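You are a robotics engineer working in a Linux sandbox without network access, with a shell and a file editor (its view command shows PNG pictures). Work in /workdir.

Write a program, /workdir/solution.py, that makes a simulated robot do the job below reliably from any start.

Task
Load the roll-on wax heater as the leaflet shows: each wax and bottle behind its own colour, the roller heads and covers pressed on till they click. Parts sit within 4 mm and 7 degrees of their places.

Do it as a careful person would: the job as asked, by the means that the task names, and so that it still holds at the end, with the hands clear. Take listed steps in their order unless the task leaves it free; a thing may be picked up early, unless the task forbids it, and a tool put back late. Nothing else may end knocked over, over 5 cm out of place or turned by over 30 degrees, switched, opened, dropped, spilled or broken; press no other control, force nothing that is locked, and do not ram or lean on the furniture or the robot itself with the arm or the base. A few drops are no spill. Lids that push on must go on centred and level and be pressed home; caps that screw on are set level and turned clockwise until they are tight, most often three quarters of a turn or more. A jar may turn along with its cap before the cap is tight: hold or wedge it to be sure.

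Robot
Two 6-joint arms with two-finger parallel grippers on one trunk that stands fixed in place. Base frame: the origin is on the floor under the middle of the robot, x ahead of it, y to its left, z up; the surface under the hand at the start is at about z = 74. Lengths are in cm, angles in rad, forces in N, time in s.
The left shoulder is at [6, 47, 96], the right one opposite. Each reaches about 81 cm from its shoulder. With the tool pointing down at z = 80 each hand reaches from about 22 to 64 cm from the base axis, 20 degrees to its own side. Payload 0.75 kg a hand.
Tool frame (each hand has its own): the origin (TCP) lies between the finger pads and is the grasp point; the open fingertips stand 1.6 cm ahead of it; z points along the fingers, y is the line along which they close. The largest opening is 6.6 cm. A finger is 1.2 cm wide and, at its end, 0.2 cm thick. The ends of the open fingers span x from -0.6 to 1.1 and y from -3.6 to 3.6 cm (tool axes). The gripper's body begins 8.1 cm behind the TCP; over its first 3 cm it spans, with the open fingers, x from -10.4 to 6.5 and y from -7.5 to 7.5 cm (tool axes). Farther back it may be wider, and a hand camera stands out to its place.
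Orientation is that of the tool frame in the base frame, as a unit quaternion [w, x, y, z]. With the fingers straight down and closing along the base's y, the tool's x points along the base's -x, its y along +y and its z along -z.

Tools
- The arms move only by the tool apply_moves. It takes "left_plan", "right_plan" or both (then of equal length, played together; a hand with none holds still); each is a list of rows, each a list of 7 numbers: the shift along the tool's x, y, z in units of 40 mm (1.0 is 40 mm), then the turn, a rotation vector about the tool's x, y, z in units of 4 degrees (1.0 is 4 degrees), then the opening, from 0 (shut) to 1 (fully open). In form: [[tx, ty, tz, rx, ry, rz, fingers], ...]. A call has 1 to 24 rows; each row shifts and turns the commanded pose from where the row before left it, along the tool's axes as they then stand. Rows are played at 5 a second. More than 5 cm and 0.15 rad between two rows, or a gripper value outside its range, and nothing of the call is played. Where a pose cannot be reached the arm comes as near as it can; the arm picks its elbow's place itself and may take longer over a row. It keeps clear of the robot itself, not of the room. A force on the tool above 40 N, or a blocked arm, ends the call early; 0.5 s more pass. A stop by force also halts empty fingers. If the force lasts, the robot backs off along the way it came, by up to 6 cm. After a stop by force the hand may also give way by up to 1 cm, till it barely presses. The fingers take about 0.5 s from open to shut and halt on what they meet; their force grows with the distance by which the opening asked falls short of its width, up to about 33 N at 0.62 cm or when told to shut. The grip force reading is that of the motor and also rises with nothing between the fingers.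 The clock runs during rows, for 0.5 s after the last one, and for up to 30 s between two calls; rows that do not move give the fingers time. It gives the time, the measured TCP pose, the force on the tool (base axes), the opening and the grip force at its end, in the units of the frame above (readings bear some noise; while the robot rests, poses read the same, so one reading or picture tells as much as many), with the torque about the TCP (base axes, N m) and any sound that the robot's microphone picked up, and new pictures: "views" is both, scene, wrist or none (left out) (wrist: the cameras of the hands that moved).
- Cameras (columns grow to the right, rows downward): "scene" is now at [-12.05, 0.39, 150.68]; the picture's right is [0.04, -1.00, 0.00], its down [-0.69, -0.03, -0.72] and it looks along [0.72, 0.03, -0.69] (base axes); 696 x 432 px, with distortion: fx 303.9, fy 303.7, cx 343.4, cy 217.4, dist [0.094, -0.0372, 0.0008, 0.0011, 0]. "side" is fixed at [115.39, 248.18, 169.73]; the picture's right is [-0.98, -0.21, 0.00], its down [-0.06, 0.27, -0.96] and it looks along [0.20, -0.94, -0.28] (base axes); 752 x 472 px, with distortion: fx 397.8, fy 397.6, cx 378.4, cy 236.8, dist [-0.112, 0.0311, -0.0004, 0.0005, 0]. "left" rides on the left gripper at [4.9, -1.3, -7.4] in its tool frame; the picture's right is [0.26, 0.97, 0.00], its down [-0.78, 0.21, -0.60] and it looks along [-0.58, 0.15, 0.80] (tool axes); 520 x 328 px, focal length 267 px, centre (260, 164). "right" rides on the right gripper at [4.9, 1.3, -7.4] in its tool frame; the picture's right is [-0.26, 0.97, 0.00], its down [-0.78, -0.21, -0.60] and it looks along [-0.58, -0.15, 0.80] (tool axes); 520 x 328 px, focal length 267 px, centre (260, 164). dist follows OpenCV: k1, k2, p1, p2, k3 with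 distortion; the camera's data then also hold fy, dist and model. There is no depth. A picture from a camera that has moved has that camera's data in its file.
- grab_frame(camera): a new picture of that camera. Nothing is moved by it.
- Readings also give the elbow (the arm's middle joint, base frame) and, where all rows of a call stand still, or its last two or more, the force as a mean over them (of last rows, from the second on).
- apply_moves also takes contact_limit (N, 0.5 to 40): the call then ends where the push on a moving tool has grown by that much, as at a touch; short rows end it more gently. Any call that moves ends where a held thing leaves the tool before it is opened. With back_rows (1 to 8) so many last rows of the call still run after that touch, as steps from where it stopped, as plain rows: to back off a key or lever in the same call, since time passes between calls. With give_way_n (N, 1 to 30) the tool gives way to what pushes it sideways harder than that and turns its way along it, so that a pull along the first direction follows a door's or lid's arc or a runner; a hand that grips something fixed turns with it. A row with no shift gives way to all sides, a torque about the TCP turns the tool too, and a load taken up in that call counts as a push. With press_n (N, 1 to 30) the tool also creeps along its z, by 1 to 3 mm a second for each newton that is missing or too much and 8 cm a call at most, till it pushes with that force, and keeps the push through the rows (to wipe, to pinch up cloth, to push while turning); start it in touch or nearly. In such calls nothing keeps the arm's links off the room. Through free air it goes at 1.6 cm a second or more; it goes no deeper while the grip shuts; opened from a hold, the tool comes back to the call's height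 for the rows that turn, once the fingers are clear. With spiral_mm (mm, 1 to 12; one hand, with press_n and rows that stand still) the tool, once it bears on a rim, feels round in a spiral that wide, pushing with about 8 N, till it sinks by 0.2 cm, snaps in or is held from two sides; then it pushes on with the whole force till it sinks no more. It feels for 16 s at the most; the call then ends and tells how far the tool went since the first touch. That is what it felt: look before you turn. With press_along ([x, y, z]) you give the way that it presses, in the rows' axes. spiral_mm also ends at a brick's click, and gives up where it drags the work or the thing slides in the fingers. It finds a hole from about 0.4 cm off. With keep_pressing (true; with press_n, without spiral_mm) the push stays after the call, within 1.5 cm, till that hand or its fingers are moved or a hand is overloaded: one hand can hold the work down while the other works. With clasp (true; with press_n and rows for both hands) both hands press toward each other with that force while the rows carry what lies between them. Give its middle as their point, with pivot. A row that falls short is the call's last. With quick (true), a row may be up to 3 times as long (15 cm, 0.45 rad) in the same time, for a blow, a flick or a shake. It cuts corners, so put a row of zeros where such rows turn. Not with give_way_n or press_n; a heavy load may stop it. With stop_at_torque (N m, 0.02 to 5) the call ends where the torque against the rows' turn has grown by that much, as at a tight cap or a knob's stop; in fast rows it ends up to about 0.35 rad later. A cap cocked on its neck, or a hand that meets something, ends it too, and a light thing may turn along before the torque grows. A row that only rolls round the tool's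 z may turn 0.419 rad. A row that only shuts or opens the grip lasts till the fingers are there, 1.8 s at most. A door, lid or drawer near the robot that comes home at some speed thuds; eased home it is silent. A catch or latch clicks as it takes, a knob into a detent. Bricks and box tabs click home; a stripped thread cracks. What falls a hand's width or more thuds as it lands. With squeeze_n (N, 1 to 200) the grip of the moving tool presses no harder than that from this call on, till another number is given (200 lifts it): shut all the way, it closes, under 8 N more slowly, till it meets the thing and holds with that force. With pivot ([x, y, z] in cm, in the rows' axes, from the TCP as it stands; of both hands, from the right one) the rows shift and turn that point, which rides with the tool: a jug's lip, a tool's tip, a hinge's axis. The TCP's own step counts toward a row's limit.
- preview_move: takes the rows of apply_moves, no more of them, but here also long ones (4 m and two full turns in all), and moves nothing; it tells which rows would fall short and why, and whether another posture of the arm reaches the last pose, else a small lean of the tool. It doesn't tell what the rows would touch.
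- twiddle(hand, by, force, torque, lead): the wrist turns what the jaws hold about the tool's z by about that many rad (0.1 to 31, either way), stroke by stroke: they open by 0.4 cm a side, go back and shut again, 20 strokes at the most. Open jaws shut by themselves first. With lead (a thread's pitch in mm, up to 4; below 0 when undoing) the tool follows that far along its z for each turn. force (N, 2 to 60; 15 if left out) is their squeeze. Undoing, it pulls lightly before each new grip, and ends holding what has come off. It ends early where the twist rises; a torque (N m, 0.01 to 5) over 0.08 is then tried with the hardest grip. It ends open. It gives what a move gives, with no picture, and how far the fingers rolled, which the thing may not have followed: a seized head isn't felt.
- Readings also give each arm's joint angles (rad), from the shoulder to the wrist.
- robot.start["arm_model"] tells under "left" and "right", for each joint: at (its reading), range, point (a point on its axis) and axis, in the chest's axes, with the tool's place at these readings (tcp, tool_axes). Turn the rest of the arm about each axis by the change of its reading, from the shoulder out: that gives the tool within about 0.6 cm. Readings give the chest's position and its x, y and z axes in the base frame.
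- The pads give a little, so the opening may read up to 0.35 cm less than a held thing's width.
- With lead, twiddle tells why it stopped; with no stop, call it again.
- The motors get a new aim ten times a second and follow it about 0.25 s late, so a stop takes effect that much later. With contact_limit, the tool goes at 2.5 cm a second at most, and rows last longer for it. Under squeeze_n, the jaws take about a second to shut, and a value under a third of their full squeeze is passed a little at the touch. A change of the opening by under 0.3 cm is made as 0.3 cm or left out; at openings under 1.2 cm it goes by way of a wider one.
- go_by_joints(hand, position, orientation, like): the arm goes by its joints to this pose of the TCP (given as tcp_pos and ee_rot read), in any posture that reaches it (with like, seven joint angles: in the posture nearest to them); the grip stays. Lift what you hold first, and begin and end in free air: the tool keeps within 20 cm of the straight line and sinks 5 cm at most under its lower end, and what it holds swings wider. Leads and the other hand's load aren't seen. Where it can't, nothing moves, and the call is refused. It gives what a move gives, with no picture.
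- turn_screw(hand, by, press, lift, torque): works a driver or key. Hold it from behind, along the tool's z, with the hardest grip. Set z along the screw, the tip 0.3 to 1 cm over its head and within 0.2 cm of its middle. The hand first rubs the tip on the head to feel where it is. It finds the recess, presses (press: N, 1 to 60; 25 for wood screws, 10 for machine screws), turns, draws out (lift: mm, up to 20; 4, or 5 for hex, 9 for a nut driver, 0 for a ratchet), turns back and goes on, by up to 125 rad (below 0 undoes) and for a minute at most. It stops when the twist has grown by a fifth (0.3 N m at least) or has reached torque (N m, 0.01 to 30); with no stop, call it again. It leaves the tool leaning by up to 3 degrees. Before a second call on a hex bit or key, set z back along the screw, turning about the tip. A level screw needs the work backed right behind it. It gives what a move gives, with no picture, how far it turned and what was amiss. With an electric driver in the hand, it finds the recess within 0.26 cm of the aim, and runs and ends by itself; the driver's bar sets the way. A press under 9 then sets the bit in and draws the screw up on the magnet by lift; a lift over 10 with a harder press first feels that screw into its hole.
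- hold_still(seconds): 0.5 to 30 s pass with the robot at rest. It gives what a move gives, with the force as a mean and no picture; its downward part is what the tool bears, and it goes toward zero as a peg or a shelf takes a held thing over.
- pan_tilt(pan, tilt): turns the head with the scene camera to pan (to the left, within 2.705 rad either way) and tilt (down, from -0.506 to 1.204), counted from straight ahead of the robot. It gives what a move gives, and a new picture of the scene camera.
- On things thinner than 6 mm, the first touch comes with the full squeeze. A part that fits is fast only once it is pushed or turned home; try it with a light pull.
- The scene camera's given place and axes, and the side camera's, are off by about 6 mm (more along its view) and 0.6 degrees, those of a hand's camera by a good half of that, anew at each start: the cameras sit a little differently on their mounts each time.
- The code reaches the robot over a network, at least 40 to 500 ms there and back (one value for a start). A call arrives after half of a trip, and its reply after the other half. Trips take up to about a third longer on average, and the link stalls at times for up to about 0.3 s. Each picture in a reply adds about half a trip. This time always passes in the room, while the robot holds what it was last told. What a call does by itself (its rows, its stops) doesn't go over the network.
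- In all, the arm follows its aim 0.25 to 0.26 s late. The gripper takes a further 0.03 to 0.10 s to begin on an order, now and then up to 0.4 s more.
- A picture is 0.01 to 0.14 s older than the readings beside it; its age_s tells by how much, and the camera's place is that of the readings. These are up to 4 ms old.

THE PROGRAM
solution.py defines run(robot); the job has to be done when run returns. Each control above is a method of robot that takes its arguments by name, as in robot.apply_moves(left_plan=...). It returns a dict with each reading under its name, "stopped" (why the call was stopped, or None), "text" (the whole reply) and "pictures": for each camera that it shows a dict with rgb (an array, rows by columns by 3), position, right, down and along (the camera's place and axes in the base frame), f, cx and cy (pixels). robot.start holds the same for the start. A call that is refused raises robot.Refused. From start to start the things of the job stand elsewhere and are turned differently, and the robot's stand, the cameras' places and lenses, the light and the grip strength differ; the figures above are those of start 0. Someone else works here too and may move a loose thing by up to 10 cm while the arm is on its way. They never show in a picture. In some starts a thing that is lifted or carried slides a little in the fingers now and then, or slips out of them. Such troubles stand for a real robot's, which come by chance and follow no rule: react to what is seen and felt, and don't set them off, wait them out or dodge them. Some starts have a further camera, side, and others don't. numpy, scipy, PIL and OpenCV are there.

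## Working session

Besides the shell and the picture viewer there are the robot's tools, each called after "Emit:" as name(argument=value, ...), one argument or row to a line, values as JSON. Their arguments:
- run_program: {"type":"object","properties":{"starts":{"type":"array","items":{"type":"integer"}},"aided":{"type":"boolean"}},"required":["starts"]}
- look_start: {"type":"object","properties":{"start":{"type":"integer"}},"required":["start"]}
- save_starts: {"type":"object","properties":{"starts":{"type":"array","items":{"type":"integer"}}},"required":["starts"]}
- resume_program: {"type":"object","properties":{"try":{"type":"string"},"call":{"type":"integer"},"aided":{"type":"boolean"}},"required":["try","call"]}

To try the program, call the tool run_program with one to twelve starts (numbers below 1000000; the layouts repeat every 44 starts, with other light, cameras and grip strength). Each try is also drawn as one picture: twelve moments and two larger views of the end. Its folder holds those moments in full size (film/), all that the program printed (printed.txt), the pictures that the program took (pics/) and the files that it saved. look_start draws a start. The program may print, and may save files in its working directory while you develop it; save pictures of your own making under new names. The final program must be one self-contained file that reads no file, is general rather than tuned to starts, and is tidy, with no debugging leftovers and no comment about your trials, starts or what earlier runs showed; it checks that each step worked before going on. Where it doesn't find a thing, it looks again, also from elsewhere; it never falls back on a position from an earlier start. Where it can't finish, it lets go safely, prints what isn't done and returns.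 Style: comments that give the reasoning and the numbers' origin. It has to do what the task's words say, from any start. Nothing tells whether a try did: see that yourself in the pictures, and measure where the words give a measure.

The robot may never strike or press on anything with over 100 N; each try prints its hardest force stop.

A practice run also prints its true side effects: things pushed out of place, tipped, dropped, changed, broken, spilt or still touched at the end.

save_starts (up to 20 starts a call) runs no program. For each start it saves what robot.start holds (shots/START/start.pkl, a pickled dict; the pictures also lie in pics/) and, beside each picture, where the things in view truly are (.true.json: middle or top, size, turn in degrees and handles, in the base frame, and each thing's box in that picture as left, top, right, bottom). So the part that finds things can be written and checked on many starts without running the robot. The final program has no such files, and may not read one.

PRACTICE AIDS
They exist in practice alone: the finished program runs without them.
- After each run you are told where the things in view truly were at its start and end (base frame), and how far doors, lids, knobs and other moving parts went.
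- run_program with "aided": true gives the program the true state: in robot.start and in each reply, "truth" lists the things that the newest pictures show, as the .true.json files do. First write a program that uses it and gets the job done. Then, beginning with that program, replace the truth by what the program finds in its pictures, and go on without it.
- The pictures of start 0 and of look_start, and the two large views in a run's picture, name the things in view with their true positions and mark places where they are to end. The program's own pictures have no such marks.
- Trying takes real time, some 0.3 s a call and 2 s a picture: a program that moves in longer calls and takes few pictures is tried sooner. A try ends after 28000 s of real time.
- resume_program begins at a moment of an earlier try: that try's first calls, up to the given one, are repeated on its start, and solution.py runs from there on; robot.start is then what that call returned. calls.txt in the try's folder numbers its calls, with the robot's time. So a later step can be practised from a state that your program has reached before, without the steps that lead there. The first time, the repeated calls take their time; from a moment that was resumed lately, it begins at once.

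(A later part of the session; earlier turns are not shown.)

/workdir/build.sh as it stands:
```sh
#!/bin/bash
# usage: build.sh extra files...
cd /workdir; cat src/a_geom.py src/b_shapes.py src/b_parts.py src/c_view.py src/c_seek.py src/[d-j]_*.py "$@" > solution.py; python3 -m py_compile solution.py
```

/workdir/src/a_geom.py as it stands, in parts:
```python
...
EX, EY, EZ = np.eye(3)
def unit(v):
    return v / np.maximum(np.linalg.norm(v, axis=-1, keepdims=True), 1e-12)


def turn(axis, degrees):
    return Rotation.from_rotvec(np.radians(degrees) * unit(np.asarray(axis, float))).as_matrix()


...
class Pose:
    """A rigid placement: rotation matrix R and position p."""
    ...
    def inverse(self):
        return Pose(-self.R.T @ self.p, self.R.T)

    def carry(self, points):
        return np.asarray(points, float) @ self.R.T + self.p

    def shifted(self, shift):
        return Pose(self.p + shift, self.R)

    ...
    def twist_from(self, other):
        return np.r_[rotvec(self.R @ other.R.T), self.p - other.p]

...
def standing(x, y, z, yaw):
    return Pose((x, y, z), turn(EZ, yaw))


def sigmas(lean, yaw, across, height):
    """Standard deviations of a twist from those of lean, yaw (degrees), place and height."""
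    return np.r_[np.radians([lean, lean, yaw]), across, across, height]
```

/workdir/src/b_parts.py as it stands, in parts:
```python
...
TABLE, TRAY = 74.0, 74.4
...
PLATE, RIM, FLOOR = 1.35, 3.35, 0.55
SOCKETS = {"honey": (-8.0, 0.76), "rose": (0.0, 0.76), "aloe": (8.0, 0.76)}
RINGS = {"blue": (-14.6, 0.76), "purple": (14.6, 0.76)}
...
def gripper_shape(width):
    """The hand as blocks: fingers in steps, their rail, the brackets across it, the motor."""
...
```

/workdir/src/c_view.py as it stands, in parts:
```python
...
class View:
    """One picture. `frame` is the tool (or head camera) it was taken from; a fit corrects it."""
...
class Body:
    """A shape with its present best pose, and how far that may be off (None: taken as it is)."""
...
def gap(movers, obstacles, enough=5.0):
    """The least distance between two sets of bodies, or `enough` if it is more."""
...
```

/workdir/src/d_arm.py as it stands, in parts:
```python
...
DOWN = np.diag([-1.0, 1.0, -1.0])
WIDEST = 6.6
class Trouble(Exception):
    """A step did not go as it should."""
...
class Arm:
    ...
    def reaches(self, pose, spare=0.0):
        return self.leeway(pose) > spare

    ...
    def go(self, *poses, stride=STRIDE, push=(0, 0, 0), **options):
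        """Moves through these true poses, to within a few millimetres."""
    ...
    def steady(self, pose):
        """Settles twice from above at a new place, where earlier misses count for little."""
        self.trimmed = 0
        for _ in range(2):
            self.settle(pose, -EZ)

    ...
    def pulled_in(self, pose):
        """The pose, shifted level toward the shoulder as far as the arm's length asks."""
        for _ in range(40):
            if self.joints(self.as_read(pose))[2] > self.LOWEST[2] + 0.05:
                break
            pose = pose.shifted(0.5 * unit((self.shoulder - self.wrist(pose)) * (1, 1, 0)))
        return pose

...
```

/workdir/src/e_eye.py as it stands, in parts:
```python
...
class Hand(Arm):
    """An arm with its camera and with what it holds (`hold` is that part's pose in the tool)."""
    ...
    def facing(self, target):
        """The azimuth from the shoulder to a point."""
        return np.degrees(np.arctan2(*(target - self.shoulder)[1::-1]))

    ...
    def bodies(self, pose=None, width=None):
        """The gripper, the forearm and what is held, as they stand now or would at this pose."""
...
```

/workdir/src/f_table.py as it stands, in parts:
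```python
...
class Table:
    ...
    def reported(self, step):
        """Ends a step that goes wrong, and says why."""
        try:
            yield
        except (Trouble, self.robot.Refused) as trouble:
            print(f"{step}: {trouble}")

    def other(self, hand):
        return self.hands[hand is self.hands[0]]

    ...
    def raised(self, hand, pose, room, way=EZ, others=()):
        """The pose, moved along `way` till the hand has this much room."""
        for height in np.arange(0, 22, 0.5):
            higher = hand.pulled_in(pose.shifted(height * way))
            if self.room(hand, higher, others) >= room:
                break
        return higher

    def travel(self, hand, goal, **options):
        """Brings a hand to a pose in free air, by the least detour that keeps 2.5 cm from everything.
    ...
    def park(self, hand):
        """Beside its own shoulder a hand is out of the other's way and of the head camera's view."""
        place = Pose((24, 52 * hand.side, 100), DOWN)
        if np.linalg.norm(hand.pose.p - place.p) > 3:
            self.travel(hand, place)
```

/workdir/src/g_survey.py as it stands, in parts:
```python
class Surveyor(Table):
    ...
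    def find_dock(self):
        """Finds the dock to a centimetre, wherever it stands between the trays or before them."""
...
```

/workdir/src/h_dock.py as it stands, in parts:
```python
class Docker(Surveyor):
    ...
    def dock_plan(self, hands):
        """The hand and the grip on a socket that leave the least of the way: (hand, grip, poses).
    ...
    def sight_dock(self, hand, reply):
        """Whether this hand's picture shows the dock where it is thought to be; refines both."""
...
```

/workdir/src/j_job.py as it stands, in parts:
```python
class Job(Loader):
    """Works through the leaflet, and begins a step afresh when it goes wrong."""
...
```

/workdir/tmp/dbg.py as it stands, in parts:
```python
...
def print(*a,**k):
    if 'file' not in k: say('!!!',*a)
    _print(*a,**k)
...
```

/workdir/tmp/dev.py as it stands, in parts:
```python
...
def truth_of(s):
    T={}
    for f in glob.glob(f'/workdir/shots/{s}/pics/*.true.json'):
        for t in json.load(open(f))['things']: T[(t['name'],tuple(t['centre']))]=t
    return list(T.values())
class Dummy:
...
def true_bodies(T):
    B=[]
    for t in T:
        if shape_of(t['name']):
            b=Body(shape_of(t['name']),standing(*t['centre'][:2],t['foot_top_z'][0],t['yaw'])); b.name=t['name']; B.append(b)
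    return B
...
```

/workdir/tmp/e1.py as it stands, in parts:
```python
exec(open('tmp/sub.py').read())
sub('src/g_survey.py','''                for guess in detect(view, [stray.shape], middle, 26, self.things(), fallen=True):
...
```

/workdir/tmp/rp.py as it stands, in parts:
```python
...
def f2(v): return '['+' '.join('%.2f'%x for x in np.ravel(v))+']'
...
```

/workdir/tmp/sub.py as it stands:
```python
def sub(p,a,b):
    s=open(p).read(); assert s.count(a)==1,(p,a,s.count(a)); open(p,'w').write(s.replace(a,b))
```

```bash
cd /workdir && awk '/SEAT purple/{f=1} f' runs/047_start4448/debug.txt | head -14 | cut -c1-190; ./build.sh; cp solution.py tmp/solution_050.py; wc -l solution.py; grep -n -i "trial[s ]\|start [0-9]\|run [0-9]\|debug\|open(\|pickle\|truth\|TODO\|earlier" solution.py | grep -v "trial = \|trials = \|trial\.\|(trial\|in trials" | head -20; python3 -m pyflakes solution.py 2>&1 | head; sed -n 1,45p solution.py
```

```text
#482 SEAT purple bottle t 1218.3 cpu 166
  #482 seize plan right [43.90 -33.86 79.06] lean 0 tool tilt 10 w 3.2/5.0 true [44.0, -34.1, 79.2] tilt 0 yaw -79.0
  #483 confirm True r[0.00 -0.00 -0.01] p[0.09 -0.25 0.02] err [0.00 0.00 -0.15] [-1.63 0.42 -1.66]
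  #484 confirm True r[0.00 -0.00 4.99] p[0.06 0.02 0.03] err [-0.00 0.00 -0.06] [-1.45 0.51 -1.63]
  #485 confirm True r[-0.00 0.00 -0.01] p[-0.01 0.02 0.01] err [0.00 -0.00 -0.07] [-1.46 0.24 -1.65]
      #488 r miss r[0.05 0.61 -0.15] p[-0.05 -0.01 -0.22] F [0.70 0.00 -3.20] w 2.92 
      #491 r miss r[-0.21 0.23 -0.28] p[-0.05 -0.08 0.01] F [2.90 2.50 -1.50] w 2.92 
      #492 r miss r[0.51 -0.17 -0.12] p[0.29 -0.02 0.60] F [-0.10 -0.40 -1.80] w 2.92 
   #495 v2 mid [14.02 0.59 23.34] foot [13.88 0.38 18.62] yaw -30.3 lean 3.0 sup 0.65/57 true mid [13.91 0.46 23.50] yaw 67 tilt 1 | chg r[1.14 2.70 -0.16] p[-0.69 0.68 1.17]
!!! purple bottle: the bottle cannot be brought to its seat in this grip
      #498 r miss r[0.64 -0.00 -0.00] p[0.39 0.26 0.56] F [-0.20 0.20 0.90] w 2.92 
      #499 r miss r[0.48 0.16 0.01] p[0.30 0.20 0.55] F [1.00 1.00 0.20] w 2.92 
  #500 TROUBLE the right arm: stopped in row 4 (right hand): the force on the tool changed by as much as was asked 
      #501 r miss r[-0.48 0.19 -0.32] p[-0.07 -0.13 -0.01] F [-1.90 -2.20 -1.00] w 6.6 
2421 solution.py
1107:        """Settles twice from above at a new place, where earlier misses count for little."""
python3.13: No module named pyflakes
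import copy
import itertools
import re
from collections import Counter
from contextlib import contextmanager, suppress
from functools import cached_property, lru_cache, partial

import cv2
import numpy as np
from scipy.spatial.transform import Rotation

# ---------------------------------------------------------------- geometry
# Lengths are cm and angles degrees unless a name or comment says otherwise.
EX, EY, EZ = np.eye(3)


def unit(v):
    return v / np.maximum(np.linalg.norm(v, axis=-1, keepdims=True), 1e-12)


def turn(axis, degrees):
    return Rotation.from_rotvec(np.radians(degrees) * unit(np.asarray(axis, float))).as_matrix()


def rotvec(R):
    return Rotation.from_matrix(R).as_rotvec()


def wrap(degrees, period=360.0):
    return (degrees + period / 2) % period - period / 2


class Pose:
    """A rigid placement: rotation matrix R and position p."""

    def __init__(self, p=(0, 0, 0), R=np.eye(3)):
        self.p, self.R = np.array(p, float), np.array(R, float)

    def __mul__(self, other):
        return Pose(self.p + self.R @ other.p, self.R @ other.R)

    def inverse(self):
        return Pose(-self.R.T @ self.p, self.R.T)

    def carry(self, points):
```

Emit:
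run_program(
  starts=[40,41,42,43,5121],
)

```text
start 40: the program ran to its end; ended at 1410 s after 503 calls; force stops 0; side effects: none; picture: runs/050_start40/film.png
truly, at the start (base frame, cm): wax heater dock middle [52.0, 14.6, 75.7], turned 127.0 degrees; wax hand piece middle [51.1, 51.7, 78.7], turned -94.0 degrees; honey wax cartridge middle [57.4, -23.6, 79.7], turned -82.0 degrees; wax hand piece middle [58.0, 51.7, 78.7], turned -91.0 degrees; rose wax cartridge middle [64.2, -23.3, 79.7], turned -86.0 degrees; wax hand piece middle [64.9, 51.7, 78.7], turned -88.0 degrees; aloe wax cartridge middle [50.5, -23.9, 79.7], turned -90.0 degrees; wax cleanser bottle middle [44.2, 52.0, 79.2], turned -100.0 degrees; wax oil bottle middle [43.6, -24.5, 79.2], turned -77.0 degrees; roller head middle [43.1, -13.5, 75.8], turned -92.0 degrees; heater cover middle [44.2, 41.0, 77.4], turned -86.0 degrees; roller head middle [50.0, -13.2, 75.8], turned -86.0 degrees; heater cover middle [51.1, 41.0, 77.4], turned -91.0 degrees; roller head middle [56.9, -12.9, 75.8], turned -80.0 degrees; heater cover middle [58.0, 41.0, 77.4], turned -96.0 degrees; wax tray middle [53.6, -18.3, 74.6], turned -87.0 degrees
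truly, at the end (base frame, cm): wax heater dock middle [27.5, 0.1, 75.7], turned -93.0 degrees; wax hand piece middle [28.7, 8.1, 79.6], turned -93.0 degrees; honey wax cartridge middle [28.8, 8.1, 81.2], turned -93.0 degrees; wax hand piece middle [28.4, 0.0, 79.6], turned 87.0 degrees; rose wax cartridge middle [28.4, 0.0, 81.2], turned -93.0 degrees; wax hand piece middle [28.0, -8.0, 79.6], turned -92.0 degrees; aloe wax cartridge middle [28.0, -8.0, 81.2], turned -92.0 degrees; wax cleanser bottle middle [29.0, 14.8, 80.2], turned -25.0 degrees; wax oil bottle middle [27.6, -14.4, 80.2], turned -18.0 degrees; roller head middle [28.0, -8.0, 87.1], turned -93.0 degrees; heater cover middle [28.0, -8.0, 86.2], turned 87.0 degrees; roller head middle [28.4, 0.0, 87.1], turned -92.0 degrees; heater cover middle [28.4, 0.0, 86.2], turned -93.0 degrees; roller head middle [28.8, 8.1, 87.2], turned -92.0 degrees; heater cover middle [28.7, 8.1, 86.2], turned 87.0 degrees; heater tray middle [54.5, 46.5, 74.6], turned -90.0 degrees
The wax heater is loaded.

start 41: the program ran to its end; ended at 145 s after 29 calls; force stops 0; side effects: none; picture: runs/050_start41/film.png
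truly, at the start (base frame, cm): wax heater dock middle [59.8, -8.0, 75.7], turned -92.0 degrees; wax hand piece middle [56.1, 31.7, 78.7], turned -94.0 degrees; honey wax cartridge middle [63.0, -44.0, 79.7], turned -85.0 degrees; wax hand piece middle [63.0, 31.7, 78.7], turned -91.0 degrees; rose wax cartridge middle [69.9, -44.0, 79.7], turned -89.0 degrees; wax hand piece middle [69.9, 31.7, 78.7], turned -88.0 degrees; aloe wax cartridge middle [56.1, -44.0, 79.7], turned -93.0 degrees; wax cleanser bottle middle [49.2, 32.0, 79.2], turned -100.0 degrees; wax oil bottle middle [49.2, -44.3, 79.2], turned -80.0 degrees; roller head middle [49.2, -33.3, 75.8], turned -95.0 degrees; heater cover middle [49.2, 21.0, 77.4], turned -86.0 degrees; roller head middle [56.1, -33.3, 75.8], turned -89.0 degrees; heater cover middle [56.1, 21.0, 77.4], turned -91.0 degrees; roller head middle [63.0, -33.3, 75.8], turned -83.0 degrees; heater cover middle [63.0, 21.0, 77.4], turned -96.0 degrees; heater tray middle [59.5, 26.5, 74.6], turned -90.0 degrees
truly, at the end (base frame, cm): wax heater dock middle [65.5, -7.4, 75.7], turned -93.0 degrees; wax hand piece middle [56.1, 31.7, 78.7], turned -94.0 degrees; honey wax cartridge middle [63.0, -44.0, 79.7], turned -85.0 degrees; wax hand piece middle [63.0, 31.7, 78.7], turned -91.0 degrees; rose wax cartridge middle [69.9, -44.0, 79.7], turned -89.0 degrees; wax hand piece middle [69.9, 31.7, 78.7], turned -88.0 degrees; aloe wax cartridge middle [56.1, -44.0, 79.7], turned -93.0 degrees; wax cleanser bottle middle [49.2, 32.0, 79.2], turned -100.0 degrees; wax oil bottle middle [49.2, -44.3, 79.2], turned -80.0 degrees; roller head middle [49.2, -33.3, 75.8], turned -95.0 degrees; heater cover middle [49.2, 21.0,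 77.4], turned -86.0 degrees; roller head middle [56.1, -33.3, 75.8], turned -89.0 degrees; heater cover middle [56.1, 21.0, 77.4], turned -91.0 degrees; roller head middle [63.0, -33.3, 75.8], turned -83.0 degrees; heater cover middle [63.0, 21.0, 77.4], turned -96.0 degrees
dock: the dock is out of reach
dock: the dock is out of reach
dock: the dock is out of reach
Not done: honey hand piece, rose hand piece, aloe hand piece, aloe cartridge, honey cartridge, rose cartridge, aloe roller head, rose roller head, honey roller head, aloe cover, rose cover, honey cover, blue bottle, purple bottle.

start 42: the program ran to its end; ended at 1392 s after 514 calls; force stops 0; side effects: none; picture: runs/050_start42/film.png
truly, at the start (base frame, cm): wax heater dock middle [53.4, 5.3, 75.7], turned -26.0 degrees; wax hand piece middle [56.1, 46.7, 78.7], turned -94.0 degrees; honey wax cartridge middle [63.0, -29.0, 79.7], turned -85.0 degrees; wax hand piece middle [63.0, 46.7, 78.7], turned -91.0 degrees; rose wax cartridge middle [69.9, -29.0, 79.7], turned -89.0 degrees; wax hand piece middle [69.9, 46.7, 78.7], turned -88.0 degrees; aloe wax cartridge middle [56.1, -29.0, 79.7], turned -93.0 degrees; wax cleanser bottle middle [49.2, 47.0, 79.2], turned -100.0 degrees; wax oil bottle middle [49.2, -29.3, 79.2], turned -80.0 degrees; roller head middle [49.2, -18.3, 75.8], turned -95.0 degrees; heater cover middle [49.2, 36.0, 77.4], turned -86.0 degrees; roller head middle [56.1, -18.3, 75.8], turned -89.0 degrees; heater cover middle [56.1, 36.0, 77.4], turned -91.0 degrees; roller head middle [63.0, -18.3, 75.8], turned -83.0 degrees; heater cover middle [63.0, 36.0, 77.4], turned -96.0 degrees; heater tray middle [59.5, 41.5, 74.6], turned -90.0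 degrees
truly, at the end (base frame, cm): wax heater dock middle [27.9, 0.0, 75.7], turned -88.0 degrees; wax hand piece middle [28.3, 8.1, 79.6], turned 92.0 degrees; honey wax cartridge middle [28.3, 8.1, 81.2], turned -88.0 degrees; wax hand piece middle [28.7, 0.1, 79.6], turned 92.0 degrees; rose wax cartridge middle [28.7, 0.0, 81.2], turned -88.0 degrees; wax hand piece middle [28.9, -8.0, 79.6], turned -88.0 degrees; aloe wax cartridge middle [28.9, -8.0, 81.2], turned -88.0 degrees; wax cleanser bottle middle [28.2, 14.7, 80.2], turned 177.0 degrees; wax oil bottle middle [29.3, -14.6, 80.2], turned 166.0 degrees; roller head middle [28.9, -8.0, 87.1], turned -89.0 degrees; heater cover middle [28.9, -8.0, 86.2], turned -88.0 degrees; roller head middle [28.7, 0.0, 87.1], turned 91.0 degrees; heater cover middle [28.7, 0.1, 86.2], turned -89.0 degrees; roller head middle [28.3, 8.1, 87.1], turned -88.0 degrees; heater cover middle [28.3, 8.1, 86.2], turned 92.0 degrees
rose cover: a part is no longer where it was
The wax heater is loaded.

start 43: the program ran to its end; ended at 1325 s after 493 calls; force stops 0; side effects: none; picture: runs/050_start43/film.png
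truly, at the start (base frame, cm): wax heater dock middle [54.0, -5.4, 75.7], turned -106.0 degrees; wax hand piece middle [49.9, 32.0, 78.7], turned -93.0 degrees; honey wax cartridge middle [58.0, -44.0, 79.7], turned -85.0 degrees; wax hand piece middle [56.8, 32.0, 78.7], turned -90.0 degrees; rose wax cartridge middle [64.9, -44.0, 79.7], turned -89.0 degrees; wax hand piece middle [63.7, 32.1, 78.7], turned -87.0 degrees; aloe wax cartridge middle [51.1, -44.0, 79.7], turned -93.0 degrees; wax cleanser bottle middle [43.0, 32.2, 79.2], turned -99.0 degrees; wax oil bottle middle [44.2, -44.3, 79.2], turned -80.0 degrees; roller head middle [44.2, -33.3, 75.8], turned -95.0 degrees; heater cover middle [43.1, 21.2, 77.4], turned -85.0 degrees; roller head middle [51.1, -33.3, 75.8], turned -89.0 degrees; heater cover middle [50.0, 21.3, 77.4], turned -90.0 degrees; roller head middle [58.0, -33.3, 75.8], turned -83.0 degrees; heater cover middle [56.9, 21.3, 77.4], turned -95.0 degrees; wax tray middle [54.5, -38.5, 74.6], turned -90.0 degrees
truly, at the end (base frame, cm): wax heater dock middle [27.5, -0.3, 75.7], turned -89.0 degrees; wax hand piece middle [28.3, 7.6, 79.6], turned -89.0 degrees; honey wax cartridge middle [28.3, 7.6, 81.2], turned -89.0 degrees; wax hand piece middle [28.3, -0.3, 79.6], turned -89.0 degrees; rose wax cartridge middle [28.3, -0.3, 81.2], turned -89.0 degrees; wax hand piece middle [28.5, -8.4, 79.6], turned -88.0 degrees; aloe wax cartridge middle [28.5, -8.4, 81.2], turned -88.0 degrees; wax cleanser bottle middle [28.1, 14.3, 80.2], turned 12.0 degrees; wax oil bottle middle [28.7, -14.9, 80.2], turned 176.0 degrees; roller head middle [28.5, -8.4, 87.1], turned -88.0 degrees; heater cover middle [28.5, -8.4, 86.2], turned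 -88.0 degrees; roller head middle [28.3, -0.3, 87.1], turned -89.0 degrees; heater cover middle [28.3, -0.3, 86.2], turned 92.0 degrees; roller head middle [28.3, 7.6, 87.1], turned 91.0 degrees; heater cover middle [28.3, 7.6, 86.2], turned -89.0 degrees; wax tray middle [54.5, -38.5, 74.6], turned -90.0 degrees
The wax heater is loaded.

start 5121: the program ran to its end; ended at 1319 s after 502 calls; force stops 0; side effects: none; picture: runs/050_start5121/film.png
truly, at the start (base frame, cm): wax heater dock middle [53.4, 1.9, 75.7], turned -148.0 degrees; wax hand piece middle [56.1, 36.7, 78.7], turned -94.0 degrees; honey wax cartridge middle [61.7, -39.1, 79.7], turned -82.0 degrees; wax hand piece middle [63.0, 36.7, 78.7], turned -91.0 degrees; rose wax cartridge middle [68.6, -38.7, 79.7], turned -86.0 degrees; wax hand piece middle [69.9, 36.7, 78.7], turned -88.0 degrees; aloe wax cartridge middle [54.8, -39.5, 79.7], turned -90.0 degrees; wax cleanser bottle middle [49.2, 37.0, 79.2], turned -100.0 degrees; wax oil bottle middle [47.9, -40.2, 79.2], turned -77.0 degrees; roller head middle [47.3, -29.3, 75.8], turned -92.0 degrees; heater cover middle [49.2, 26.0, 77.4], turned -86.0 degrees; roller head middle [54.1, -28.8, 75.8], turned -86.0 degrees; heater cover middle [56.1, 26.0, 77.4], turned -91.0 degrees; roller head middle [61.0, -28.4, 75.8], turned -80.0 degrees; heater cover middle [63.0, 26.0, 77.4], turned -96.0 degrees
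truly, at the end (base frame, cm): wax heater dock middle [27.8, -0.6, 75.7], turned -91.0 degrees; wax hand piece middle [28.7, 7.4, 79.6], turned 89.0 degrees; honey wax cartridge middle [28.7, 7.4, 81.2], turned -91.0 degrees; wax hand piece middle [28.6, -0.6, 79.6], turned 89.0 degrees; rose wax cartridge middle [28.5, -0.6, 81.2], turned -91.0 degrees; wax hand piece middle [28.5, -8.6, 79.6], turned -91.0 degrees; aloe wax cartridge middle [28.5, -8.6, 81.2], turned -91.0 degrees; wax cleanser bottle middle [28.8, 14.1, 80.2], turned -9.0 degrees; wax oil bottle middle [28.5, -15.2, 80.2], turned -167.0 degrees; roller head middle [28.6, -8.6, 87.1], turned -91.0 degrees; heater cover middle [28.5, -8.6, 86.2], turned -91.0 degrees; roller head middle [28.5, -0.6, 87.1], turned -91.0 degrees; heater cover middle [28.6, -0.6, 86.2], turned -91.0 degrees; roller head middle [28.7, 7.4, 87.1], turned -91.0 degrees; heater cover middle [28.7, 7.4, 86.2], turned -91.0 degrees
truly, parts that move: pink aftercare box left lid wing turns from 90 (shut) to 0 (open) degrees: 0 at the start, 0 to 0 on the way, 0 at the end
The wax heater is loaded.
```

View /workdir/runs/050_start41/film.png

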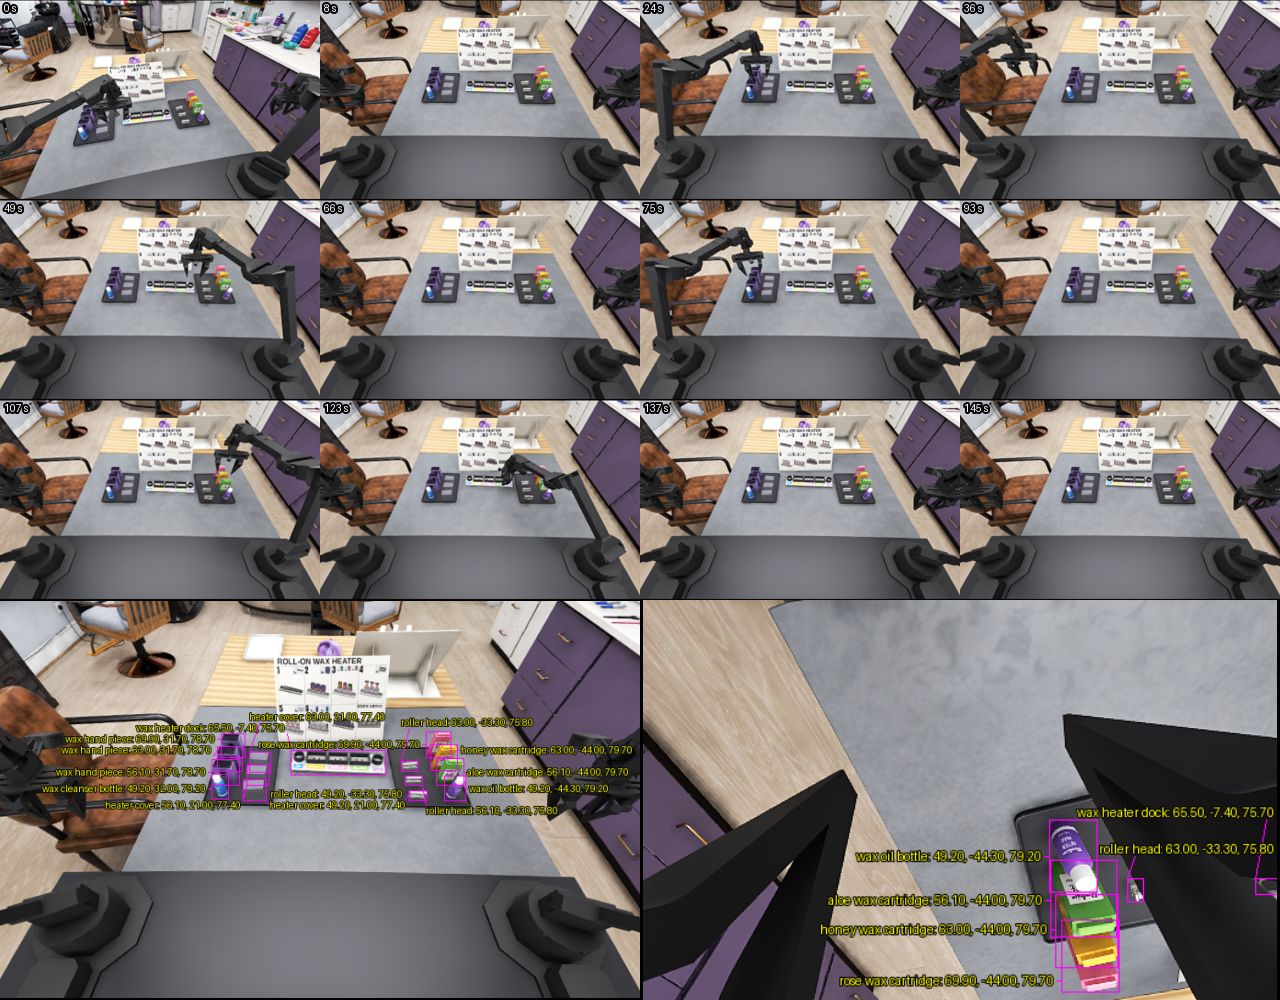

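```bash
cd /workdir && cat src/h_dock.py; sed -n '1,/^def piece_shape/p' src/b_parts.py
```

```text
class Docker(Surveyor):
    """Brings the dock to where both arms reach all of it from above, its labels toward the robot."""
    HOME = standing(28, 0, TABLE, -90)

    def dock_way(self, straight):
        """Poses 2 cm or 8 degrees apart: `straight` cm toward the robot, on to the middle between
        the trays' near ends, where there is room to turn, round, and home."""
        here = self.dock.pose
        x, y = here.p[:2]
        stops = [(x, y, here.yaw)]
        yaw = here.yaw + wrap(self.HOME.yaw - here.yaw)
        if x > 32:
            stops += [(max(x - straight, min(41, x)), y, here.yaw), (min(41, x), self.aisle, here.yaw),
                      (min(41, x), self.aisle, yaw), (28, self.aisle, yaw)]
        stops = np.array(stops + [(*self.HOME.p[:2], yaw)])
        way = [here]
        for a, b in zip(stops, stops[1:]):
            count = int(np.linalg.norm((b - a) / (2, 2, 8)) + 0.9)
            way += [standing(*stop[:2], TABLE, stop[2]) for stop in np.linspace(a, b, count + 1)[1:]]
        return way

    def dock_plan(self, hands):
        """The hand and the grip on a socket that leave the least of the way: (hand, grip, poses).

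        Turning the dock by an outer socket would pry the fingers open, so those only tow it."""
        options = []
        for straight, hand, wax, yaw, tilt, tip in itertools.product(
                (0, 9), hands, WAXES, (0, 180), (0, -12, 12, -24, 24, -35, 35), (0, -8, 8)):
            grip = Pose((*SOCKETS[wax], RIM + 0.2 + 0.006 * abs(tilt)),
                        turn(EZ, yaw) @ turn(EX, tip) @ turn(EY, tilt) @ DOWN)
            # Tilted far toward its long side, the gripper would come down on the dock.
            if grip.R[2, 0] > 0.45 or not hand.reaches(self.dock.pose * grip, 5):
                continue
            way, poses = self.dock_way(straight), []
            for pose in way:
                tool = pose * grip
                if not hand.reaches(tool, 5) or gap(hand.bodies(tool), [*self.loose, self.PLINTH], 1.5) < 1.5 \
                        or poses and np.abs(hand.joints(tool) - hand.joints(poses[-1] * grip)).max() > 0.6 \
                        or wax != "rose" and (len(poses) > 6 or abs(wrap(pose.yaw - way[0].yaw)) > 1):
                    break
                poses.append(pose)
            if len(poses) > min(2, len(way) - 1):
                cost = len(way) - len(poses) + 0.05 * abs(tilt) + 0.4 * abs(tip) + 0.3 * straight + 2 * (wax != "rose")
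                options.append((cost, hand, grip, poses))
        if not options:
            raise Trouble("the dock is out of reach")
        return min(options, key=lambda o: o[0])[1:]

    def sight_dock(self, hand, reply):
        """Whether this hand's picture shows the dock where it is thought to be; refines both."""
        view = hand.view(reply)
        if lock(view, self.loaded, self.loose, reach=3.5) < 0.5:
            return False
        seen = Body(self.dock.shape, self.dock.pose, sigmas(0.05, 1.0, 1.2, 0.03))
        fit([view], [seen], self.things(self.dock), (1.6, 1, 0.8))
        self.move_load(seen.pose)
        hand.learn(view)
        return True

    def locate_dock(self):
        """The head camera places the dock to a centimetre; a hand above it does so to 3 mm."""
        for hand in (hand for hand in self.hands if not hand.held):
            self.park(self.other(hand))
            hand.fingers = 1
            above = self.dock.pose * Pose((-11 * hand.side, 0, RIM + 4), turn(EZ, 90 - 90 * hand.side) @ DOWN)
            if self.sight_dock(hand, self.travel(hand, self.raised(hand, above, 3), views="wrist")):
                return
        raise Trouble("the hands do not see the dock")

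    def slide_dock(self):
        """The dock is heavier than a hand's payload, so it is slid, with a part of its weight lifted."""
        for _ in range(8):
            miss = self.HOME.twist_from(self.dock.pose)
            if np.linalg.norm(miss[3:5]) < 2 and abs(miss[2]) < np.radians(6):
                return self.locate_dock()
            hand, grip, _ = self.dock_plan(self.hands)
            self.park(self.other(hand))
            above = self.raised(hand, (self.dock.pose * grip).shifted(10 * EZ), 3)
            with self.reported("sliding the dock"):
                if self.sight_dock(hand, self.travel(hand, above, views="wrist")):
                    self.drag_dock(hand)
            self.find_dock()
        raise Trouble("the dock could not be brought within reach")

    def drag_dock(self, hand):
        _, grip, way = self.dock_plan([hand])
        way = [way[0].inverse() * pose for pose in way]
        above = self.raised(hand, (self.dock.pose * grip).shifted(4.5 * EZ), 2.0)
        if not self.sight_dock(hand, self.travel(hand, above, views="wrist")):
            return
        # The socket is 4.92 cm across: the open fingers clear it by 8 mm a side.
        way = [self.dock.pose * pose for pose in way]
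        hand.steady(hand.pulled_in((way[0] * grip).shifted(2.5 * EZ)))
        try:
            hand.go(way[0] * grip, stride=1.0)
            if hand.pose.p[2] > (way[0] * grip).p[2] + 0.9:
                raise Trouble("a finger came down on the socket's rim")
            hand.grip(0, squeeze_n=200)
            if abs(hand.width - 4.9) > 0.45:
                raise Trouble("the fingers missed the dock's socket")
            # The closing fingers have squared the hand. A command 1.8 cm higher lifts some 10 N.
            grip = Pose(grip.p, (way[0].inverse() * hand.pose).R)
            way = way[:1] + list(itertools.takewhile(lambda pose: hand.reaches(pose * grip, -2), way[1:]))
            lift = 1.0 if grip.p[0] else 1.8
            hand.go(*[(pose * grip).shifted(lift * EZ) for pose in way], stride=1.5)
            hand.go(way[-1] * grip, stride=0.6)
        finally:
            hand.grip(WIDEST)
            left = hand.pose * grip.inverse()
            self.move_load(standing(*left.p[:2], TABLE, left.yaw))
            hand.go(hand.pulled_in(hand.pose.shifted(7 * EZ)))


# ------------------------------------------------------------------- parts
# All sizes were measured by fitting these models to close pictures from the hand cameras.
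TABLE, TRAY = 74.0, 74.4
AREA = np.array([[19, -58, 70], [76, 60, 80]])
WAXES = ("honey", "rose", "aloe")
PLATE, RIM, FLOOR = 1.35, 3.35, 0.55
SOCKETS = {"honey": (-8.0, 0.76), "rose": (0.0, 0.76), "aloe": (8.0, 0.76)}
RINGS = {"blue": (-14.6, 0.76), "purple": (14.6, 0.76)}


def dock_shape(load=()):
    """The dock, as one with the shapes that stand on it at the given places."""
    s = Shape((34.5, 9.8, RIM))
    for shape, foot in load:
        if not shape.clear:
            s.include(shape, foot)
    s.block((34.2, 9.5), 0, PLATE - 0.1)
    s.rectangle((34.4, 9.7), PLATE - 0.1, contrast=1, weight=0.3, margin=0.8)
    outer, inner, chamfer = (7.57, 4.92), (6.56, 3.97), (6.96, 4.25)
    for colour, at in SOCKETS.items():
        s.walls(outer, inner, PLATE, RIM - 0.25, at)
        s.walls(outer, chamfer, PLATE, RIM, at)
        s.rectangle(outer, PLATE, at, contrast=-1)
        s.rectangle(outer, RIM, at, weight=0.7)
        s.uprights(outer, PLATE, RIM, at, weight=0.7)
        s.rectangle(inner, PLATE, at, contrast=1)
        s.rectangle(chamfer, RIM, at, weight=0.3)
        s.rectangle((6.57, 2.18), PLATE, (at[0], -3.2), margin=0.4)
        s.paint(colour, at[0] + np.linspace(-2.8, 2.8, 5), (-4.0, -2.4), [PLATE])
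    for colour, at in RINGS.items():
        s.cylinder(2.03, PLATE, RIM, at)
        s.circle(2.03, PLATE, at, contrast=-1)
        s.circle(2.03, RIM, at, weight=0.7)
        s.rectangle((3.56, 2.18), PLATE, (at[0], -3.2), margin=0.4)
        s.paint(colour, at[0] + np.array([-1.4, -1.2, 1.2, 1.4]), (-3.8, -2.6), [PLATE])
    return s.finish()


def piece_shape():
```

```bash
cd /workdir && python3 - <<'E'
exec(open('tmp/sub.py').read())
p='src/h_dock.py'
sub(p,'''        """The hand and the grip on a socket that leave the least of the way: (hand, grip, poses).
''','''        """The grip on a socket that leaves the least of the way: (hand, grip, poses), or None.
''')
sub(p,'''        if not options:
            raise Trouble("the dock is out of reach")
        return min(options, key=lambda o: o[0])[1:]
''','''        return min(options, key=lambda o: o[0])[1:] if options else None

    def hook_plan(self):
        """How to draw a dock that is too far for a grip 9 cm nearer: (hand, tool in its frame, shift).

        Shut fingertips go 1.4 cm deep into a ring or socket; so the tool is free to lean for reach."""
        way = 9 * unit((41, self.aisle, TABLE) - self.dock.pose.p)
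        for tilt, at, hand in itertools.product(range(0, 50, 4), [*SOCKETS.values(), *RINGS.values()], self.hands):
            point = self.dock.pose.carry((*at, RIM - 1.4))
            R = turn(EZ, hand.facing(point)) @ turn(EY, -tilt) @ DOWN
            tool = Pose(point - R @ (0.35, 0, 1.7), R)
            if all(hand.reaches(pose, 5) and gap(hand.bodies(pose), [*self.loose, self.PLINTH], 1.5) == 1.5
                   for pose in (tool.shifted(5 * EZ), tool, tool.shifted(way))):
                return hand, self.dock.pose.inverse() * tool, way
        raise Trouble("the dock is out of reach")
''')
sub(p,'''            hand, grip, _ = self.dock_plan(self.hands)
            self.park(self.other(hand))
            above = self.raised(hand, (self.dock.pose * grip).shifted(10 * EZ), 3)
            with self.reported("sliding the dock"):
                if self.sight_dock(hand, self.travel(hand, above, views="wrist")):
                    self.drag_dock(hand)
            self.find_dock()
        raise Trouble("the dock could not be brought within reach")

    def drag_dock(self, hand):
        _, grip, way = self.dock_plan([hand])
        way = [way[0].inverse() * pose for pose in way]
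        above = self.raised(hand, (self.dock.pose * grip).shifted(4.5 * EZ), 2.0)
        if not self.sight_dock(hand, self.travel(hand, above, views="wrist")):
            return
''','''            plan = self.dock_plan(self.hands)
            hand, grip, way = plan or self.hook_plan()
            self.park(self.other(hand))
            with self.reported("sliding the dock"):
                self.hover(hand, grip, 10, 3)
                if plan:
                    self.drag_dock(*self.dock_plan([hand]) or plan)
                else:
                    self.hook_dock(hand, grip, way)
            self.find_dock()
        raise Trouble("the dock could not be brought within reach")

    def hover(self, hand, grip, height, room):
        """Looks at the dock from this high above a grip on it."""
        above = self.raised(hand, (self.dock.pose * grip).shifted(height * EZ), room)
        if not self.sight_dock(hand, self.travel(hand, above, views="wrist")):
            raise Trouble("the dock is not where it was")

    def hook_dock(self, hand, grip, way):
        self.hover(hand, grip, 4.5, 2)
        tool = hand.pulled_in(self.dock.pose * grip)
        try:
            hand.fingers = 0
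            hand.steady(hand.pulled_in(tool.shifted(3 * EZ)))
            hand.go(tool, tool.shifted(way), tool.shifted(0.9 * way), stride=0.8)
        finally:
            hand.go(hand.pulled_in(hand.pose.shifted(7 * EZ)), stride=1.5)
            hand.grip(WIDEST)

    def drag_dock(self, hand, grip, way):
        way = [way[0].inverse() * pose for pose in way]
        self.hover(hand, grip, 4.5, 2)
''')
E
cat > tmp/u13.py <<'E'
exec(open('/workdir/tmp/rp.py').read())
half=int(sys.argv[1]); rng=np.random.default_rng(half+int(sys.argv[3]) if len(sys.argv)>3 else half); N=int(sys.argv[2])
src=open('/workdir/tmp/dry.py').read()
cal=Hand.calibrate
def quick(h,p): h.mount=View(p,h.read,sigmas(1,1,1,1)).mount
Hand.calibrate=quick
n=0
while n<N:
    s=int(rng.integers(40)); st=pickle.load(open(f'/workdir/shots/{s}/start.pkl','rb')); T=truth_of(s); B=true_bodies(T)
    D=[b for b in B if 'dock' in b.name]
    if not D: continue
    W=Job(Dummy(st)); W.dock=D[0]; W.loose=[b for b in B if b is not D[0]]; W.aisle=D[0].pose.p[1]
    c=[b for b in W.loose if 'cover' in b.name]; h=[b for b in W.loose if 'roller' in b.name]
    if len(c)<3 or len(h)<3: continue
    W.aisle=np.mean([b.pose.p[1] for b in c+h])
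    a=rng.uniform(-100,100); d=rng.uniform(6,10); W.dock.pose=W.dock.pose.shifted(turn(EZ,a)@(d,0,0))
    if gap([W.dock],W.loose,3.5)<3.5: continue
    n+=1; out=[f2(W.dock.pose.p[:2])+'%.0f'%W.dock.pose.yaw]
    for i in range(8):
        miss=W.HOME.twist_from(W.dock.pose)
        if np.linalg.norm(miss[3:5]) < 2 and abs(miss[2]) < np.radians(6): out.append('OK'); break
        plan=W.dock_plan(W.hands)
        if plan: W.dock.pose=plan[2][-1]; out.append('g%s%d'%(plan[0].name[0],plan[1].p[0])); continue
        try: hand,grip,way=W.hook_plan()
        except Trouble: out.append('FAIL'); break
        P=W.dock.pose; g0=9
        for k in range(20):
            r=(P.carry(grip.carry((0.35,0,1.7)))-P.p)[:2]; c2=10.5**2; rp=np.array([-r[1],r[0]])
            F=np.linalg.solve(np.eye(2)+np.outer(rp,rp)/c2,way[:2]*0.9/20)
            P=standing(*(P.p[:2]+F),TABLE,P.yaw+np.degrees(rp@F/c2)); g0=min(g0,gap([Body(W.dock.shape,P)],W.loose,9))
        W.dock.pose=P; out.append('HOOK%s%d t%.0f gap%.1f'%(hand.name[0],grip.p[0],180-grip.lean,g0))
    else: out.append('LOOP')
    print(s,' '.join(out),flush=True)
E
cat tmp/both.sh; time (python3 tmp/u13.py 0 25 > tmp/o0.txt 2>&1 & python3 tmp/u13.py 1 25 > tmp/o1.txt 2>&1; wait); cat tmp/o0.txt tmp/o1.txt
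```

```text
#!/bin/bash
f=$1; shift
OMP_NUM_THREADS=1 python3 $f 0 "$@" > tmp/o1 2>&1 & OMP_NUM_THREADS=1 python3 $f 1 "$@" > tmp/o2 2>&1; wait; cat tmp/o1 tmp/o2
34 [56.18 12.66]-42 gl0 OK
25 [53.62 -5.59]164 gr0 OK
25 [63.01 6.84]164 gl8 gl0 gr0 OK
36 [63.73 1.28]126 gl8 gl0 gr0 OK
32 [49.89 1.70]-163 gr8 gl0 OK
7 [56.99 3.65]-165 gr8 gr0 OK
16 [56.03 -4.69]-62 gl-8 gl0 OK
15 [58.16 9.29]46 HOOKr-14 t12 gap9.0 gl0 OK
33 [60.65 2.03]-90 HOOKl-14 t16 gap5.5 gl-8 gl0 OK
15 [60.85 3.63]46 HOOKr-14 t8 gap8.5 gr-8 gl0 OK
12 [51.71 0.42]-21 gl0 OK
22 [56.49 -0.36]130 gl8 gl0 gl0 OK
35 [49.91 -8.76]161 gr0 OK
16 [59.64 -3.80]-62 gl-8 gl-8 gl0 OK
22 [59.15 2.12]130 gl8 gl0 gl0 OK
22 [53.25 -1.83]130 gl8 gl0 OK
16 [60.71 5.69]-62 gl-8 gl0 OK
36 [58.97 -8.67]126 gl8 gl8 gr0 OK
26 [58.02 11.09]-71 gl0 OK
20 [52.12 0.24]160 gl0 gr0 OK
25 [54.57 11.60]164 gl0 gr0 OK
33 [62.72 4.43]-90 HOOKl-14 t20 gap5.8 gl-8 gl0 OK
11 [63.40 13.34]-30 gl-8 gl0 OK
29 [51.10 -5.29]142 gr0 gl0 OK
9 [55.67 -4.30]155 gl8 gl0 OK
18 [53.99 7.48]143 gl0 gl0 OK
20 [51.53 -0.25]160 gl0 gr0 OK
16 [59.82 4.75]-62 gl-8 gl0 OK
34 [59.15 18.07]-42 gl0 OK
18 [57.60 -5.16]143 gl8 gl0 gl0 OK
0 [55.92 -11.61]23 gr0 OK
3 [55.73 -0.68]113 gl8 gr0 gr0 OK
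28 [56.92 -12.85]139 gr0 OK
16 [55.74 -4.57]-62 gl-8 gl0 OK
20 [56.31 -0.55]160 gl8 gr0 OK
36 [60.29 -1.08]126 gl8 gl0 gr0 OK
18 [56.79 8.79]143 gl0 gl0 OK
25 [60.97 -3.35]164 gl8 gr0 OK
23 [58.21 4.04]27 gr-8 gr0 gl0 OK
20 [54.61 -16.24]160 gr0 OK
2 [56.94 9.50]167 gl0 gr0 OK
10 [61.02 13.19]-164 gl0 gl0 OK
11 [60.98 15.42]-30 gl0 gl0 OK
35 [58.36 -0.09]161 gl8 gl0 OK
6 [58.36 0.87]-102 gr8 gl0 OK
35 [56.76 6.01]161 gl0 gl0 OK
0 [54.18 2.57]23 gr-8 gr0 OK
2 [59.02 -3.24]167 gr8 gr0 OK
12 [54.10 -0.96]-21 gl-8 gr0 OK
2 [59.89 0.73]167 gl8 gr0 OK
real	0m44.725s
user	1m24.927s
sys	0m0.182s
```

```bash
cd /workdir && cat > tmp/u14.py <<'E'
exec(open('/workdir/tmp/rp.py').read())
for w in (0.1,6.6):
  for az in (20,35):
    out=[]
    for tilt in range(0,50,8):
        R = turn(EZ, az) @ turn(EY, -tilt) @ DOWN; P=Pose(-R@(0.35,0,1.7),R).carry(gripper_shape(w).hull); i=np.argmax(P[:,0]); out.append('%d: x%.1f z%.1f'%(tilt,P[i,0],P[i,2]))
    print(w,az,out)
import collections
for s in range(40):
    T=truth_of(s); d=[t for t in T if 'dock' in t['name']]; l=[t for t in T if 'leaf' in t['name']]
    if l and d: print(s,d[0]['centre'][0],l[0]['centre'],l[0]['size'],l[0]['tilt'])
E
python3 tmp/u14.py | head -20; grep -n -i "leaflet" src/*.py | head; cat src/g_survey.py | sed -n 1,60p
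```

```text
0.1 20 ['0: x11.0 z14.2', '8: x9.6 z11.2', '16: x8.1 z12.4', '24: x6.4 z13.3', '32: x4.6 z14.0', '40: x2.7 z14.4', '48: x0.8 z14.5']
0.1 35 ['0: x10.4 z14.2', '8: x9.2 z11.2', '16: x7.8 z12.4', '24: x6.3 z13.3', '32: x4.8 z14.0', '40: x3.1 z14.4', '48: x1.5 z14.5']
6.6 20 ['0: x11.0 z14.2', '8: x9.6 z11.2', '16: x8.1 z12.4', '24: x6.4 z13.3', '32: x4.6 z14.0', '40: x2.7 z14.4', '48: x1.9 z0.7']
6.6 35 ['0: x10.4 z14.2', '8: x9.2 z11.2', '16: x7.8 z12.4', '24: x6.3 z13.3', '32: x4.8 z14.0', '40: x3.1 z14.4', '48: x2.7 z0.7']
src/c_seek.py:12:    # Beyond the work area lie the leaflet and the floor, whose colours are those of the parts.
src/c_seek.py:63:        # The rim of a tray or the leaflet's print can bring these two shares up to 1.0 together.
src/f_table.py:39:def leaflet():
src/f_table.py:40:    """All seats in the leaflet's order. Within a step, the parts nearer in their tray come first."""
src/f_table.py:65:        self.seats, self.loose, self.dock, self.aisle = leaflet(), [], None, 0
src/g_survey.py:171:                    # The leaflet, with its pictures of the parts, closes the aisle from 70 cm on.
src/j_job.py:4:    """Works through the leaflet, and begins a step afresh when it goes wrong."""


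class Surveyor(Table):
    """Finds the dock and the loose parts."""
    STANDING = sigmas(0.2, 10, 2, 0.1)

    def find_dock(self):
        """Finds the dock to a centimetre, wherever it stands between the trays or before them."""
        for hand in self.hands:
            self.park(hand)
        shape = dock_shape([(seat.kind.shape, seat.foot) for seat in self.seats if seat.part])
        dock = self.dock_from_head(shape) or self.dock_from_hands(shape)
        if dock is None:
            raise Trouble("the dock is not to be seen")
        self.move_load(standing(*dock.pose.p[:2], TABLE, dock.pose.yaw))

    @staticmethod
    def spot(view, shape, places):
        """The likeliest pose of the dock, at any yaw, within 15 cm of one of these places."""
        tries = [seek(view, shape, [standing(x, y, TABLE, yaw) for yaw in range(0, 360, 6)], 15) for x, y in places]
        return max(tries, key=lambda body: body.edges + 0.3 * body.colours)

    def dock_from_head(self, shape):
        """The head camera shows the whole table at once. A stand without a head refuses to turn it."""
        with suppress(self.robot.Refused):
            for pan, tilt in ((0, 0.9), (0.2, 1.05), (-0.2, 0.75)):
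                picture = self.robot.pan_tilt(pan=pan, tilt=tilt)["pictures"]["scene"]
                view = View(picture, Pose(picture["position"]), sigmas(0.6, 0.6, 0.6, 0.6))
                dock = self.spot(view, shape, itertools.product((32, 52), (-8, 12)))
                if dock.support > 0.5 and dock.edges > 0.2:
                    return dock
        return None

    def dock_from_hands(self, shape):
        """From 44 cm a hand's camera shows most of the dock past the fingers.

        Its turn is known only to some degrees, but its place to millimetres: so the pictures of
        both hands are fitted together."""
        last = [self.dock.pose.p[:2]] if self.dock else []
        for place in [*last, (52, 4), (32, 0), (48, 17), (48, -12)]:
            sightings = []
            for hand in (hand for hand in self.hands if not hand.held):
                target, hand.fingers = np.r_[place, TABLE], 1
                pose = hand.aimed(target, hand.facing(target), 60, 44, 15)
                view = hand.view(self.travel(hand, self.raised(hand, pose, 3), views="wrist"))
                self.park(hand)
                dock = self.spot(view, shape, [place])
                dock.spread = sigmas(0.05, 10, 5, 0.03)
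                fit([view], [dock], blurs=(5, 3.5, 2.3, 1.5, 1))
                if rate(view, dock, ()):
                    sightings.append((view, dock))
            if sightings:
                best = max((dock for _, dock in sightings), key=merit)
                views = []
                for view, dock in sightings:
                    if np.linalg.norm(dock.corners - best.corners, axis=1).max() < 9:
                        view.frame = best.pose * dock.pose.inverse() * view.frame
                        views.append(view)
                fit(views, [best])
                return best
```

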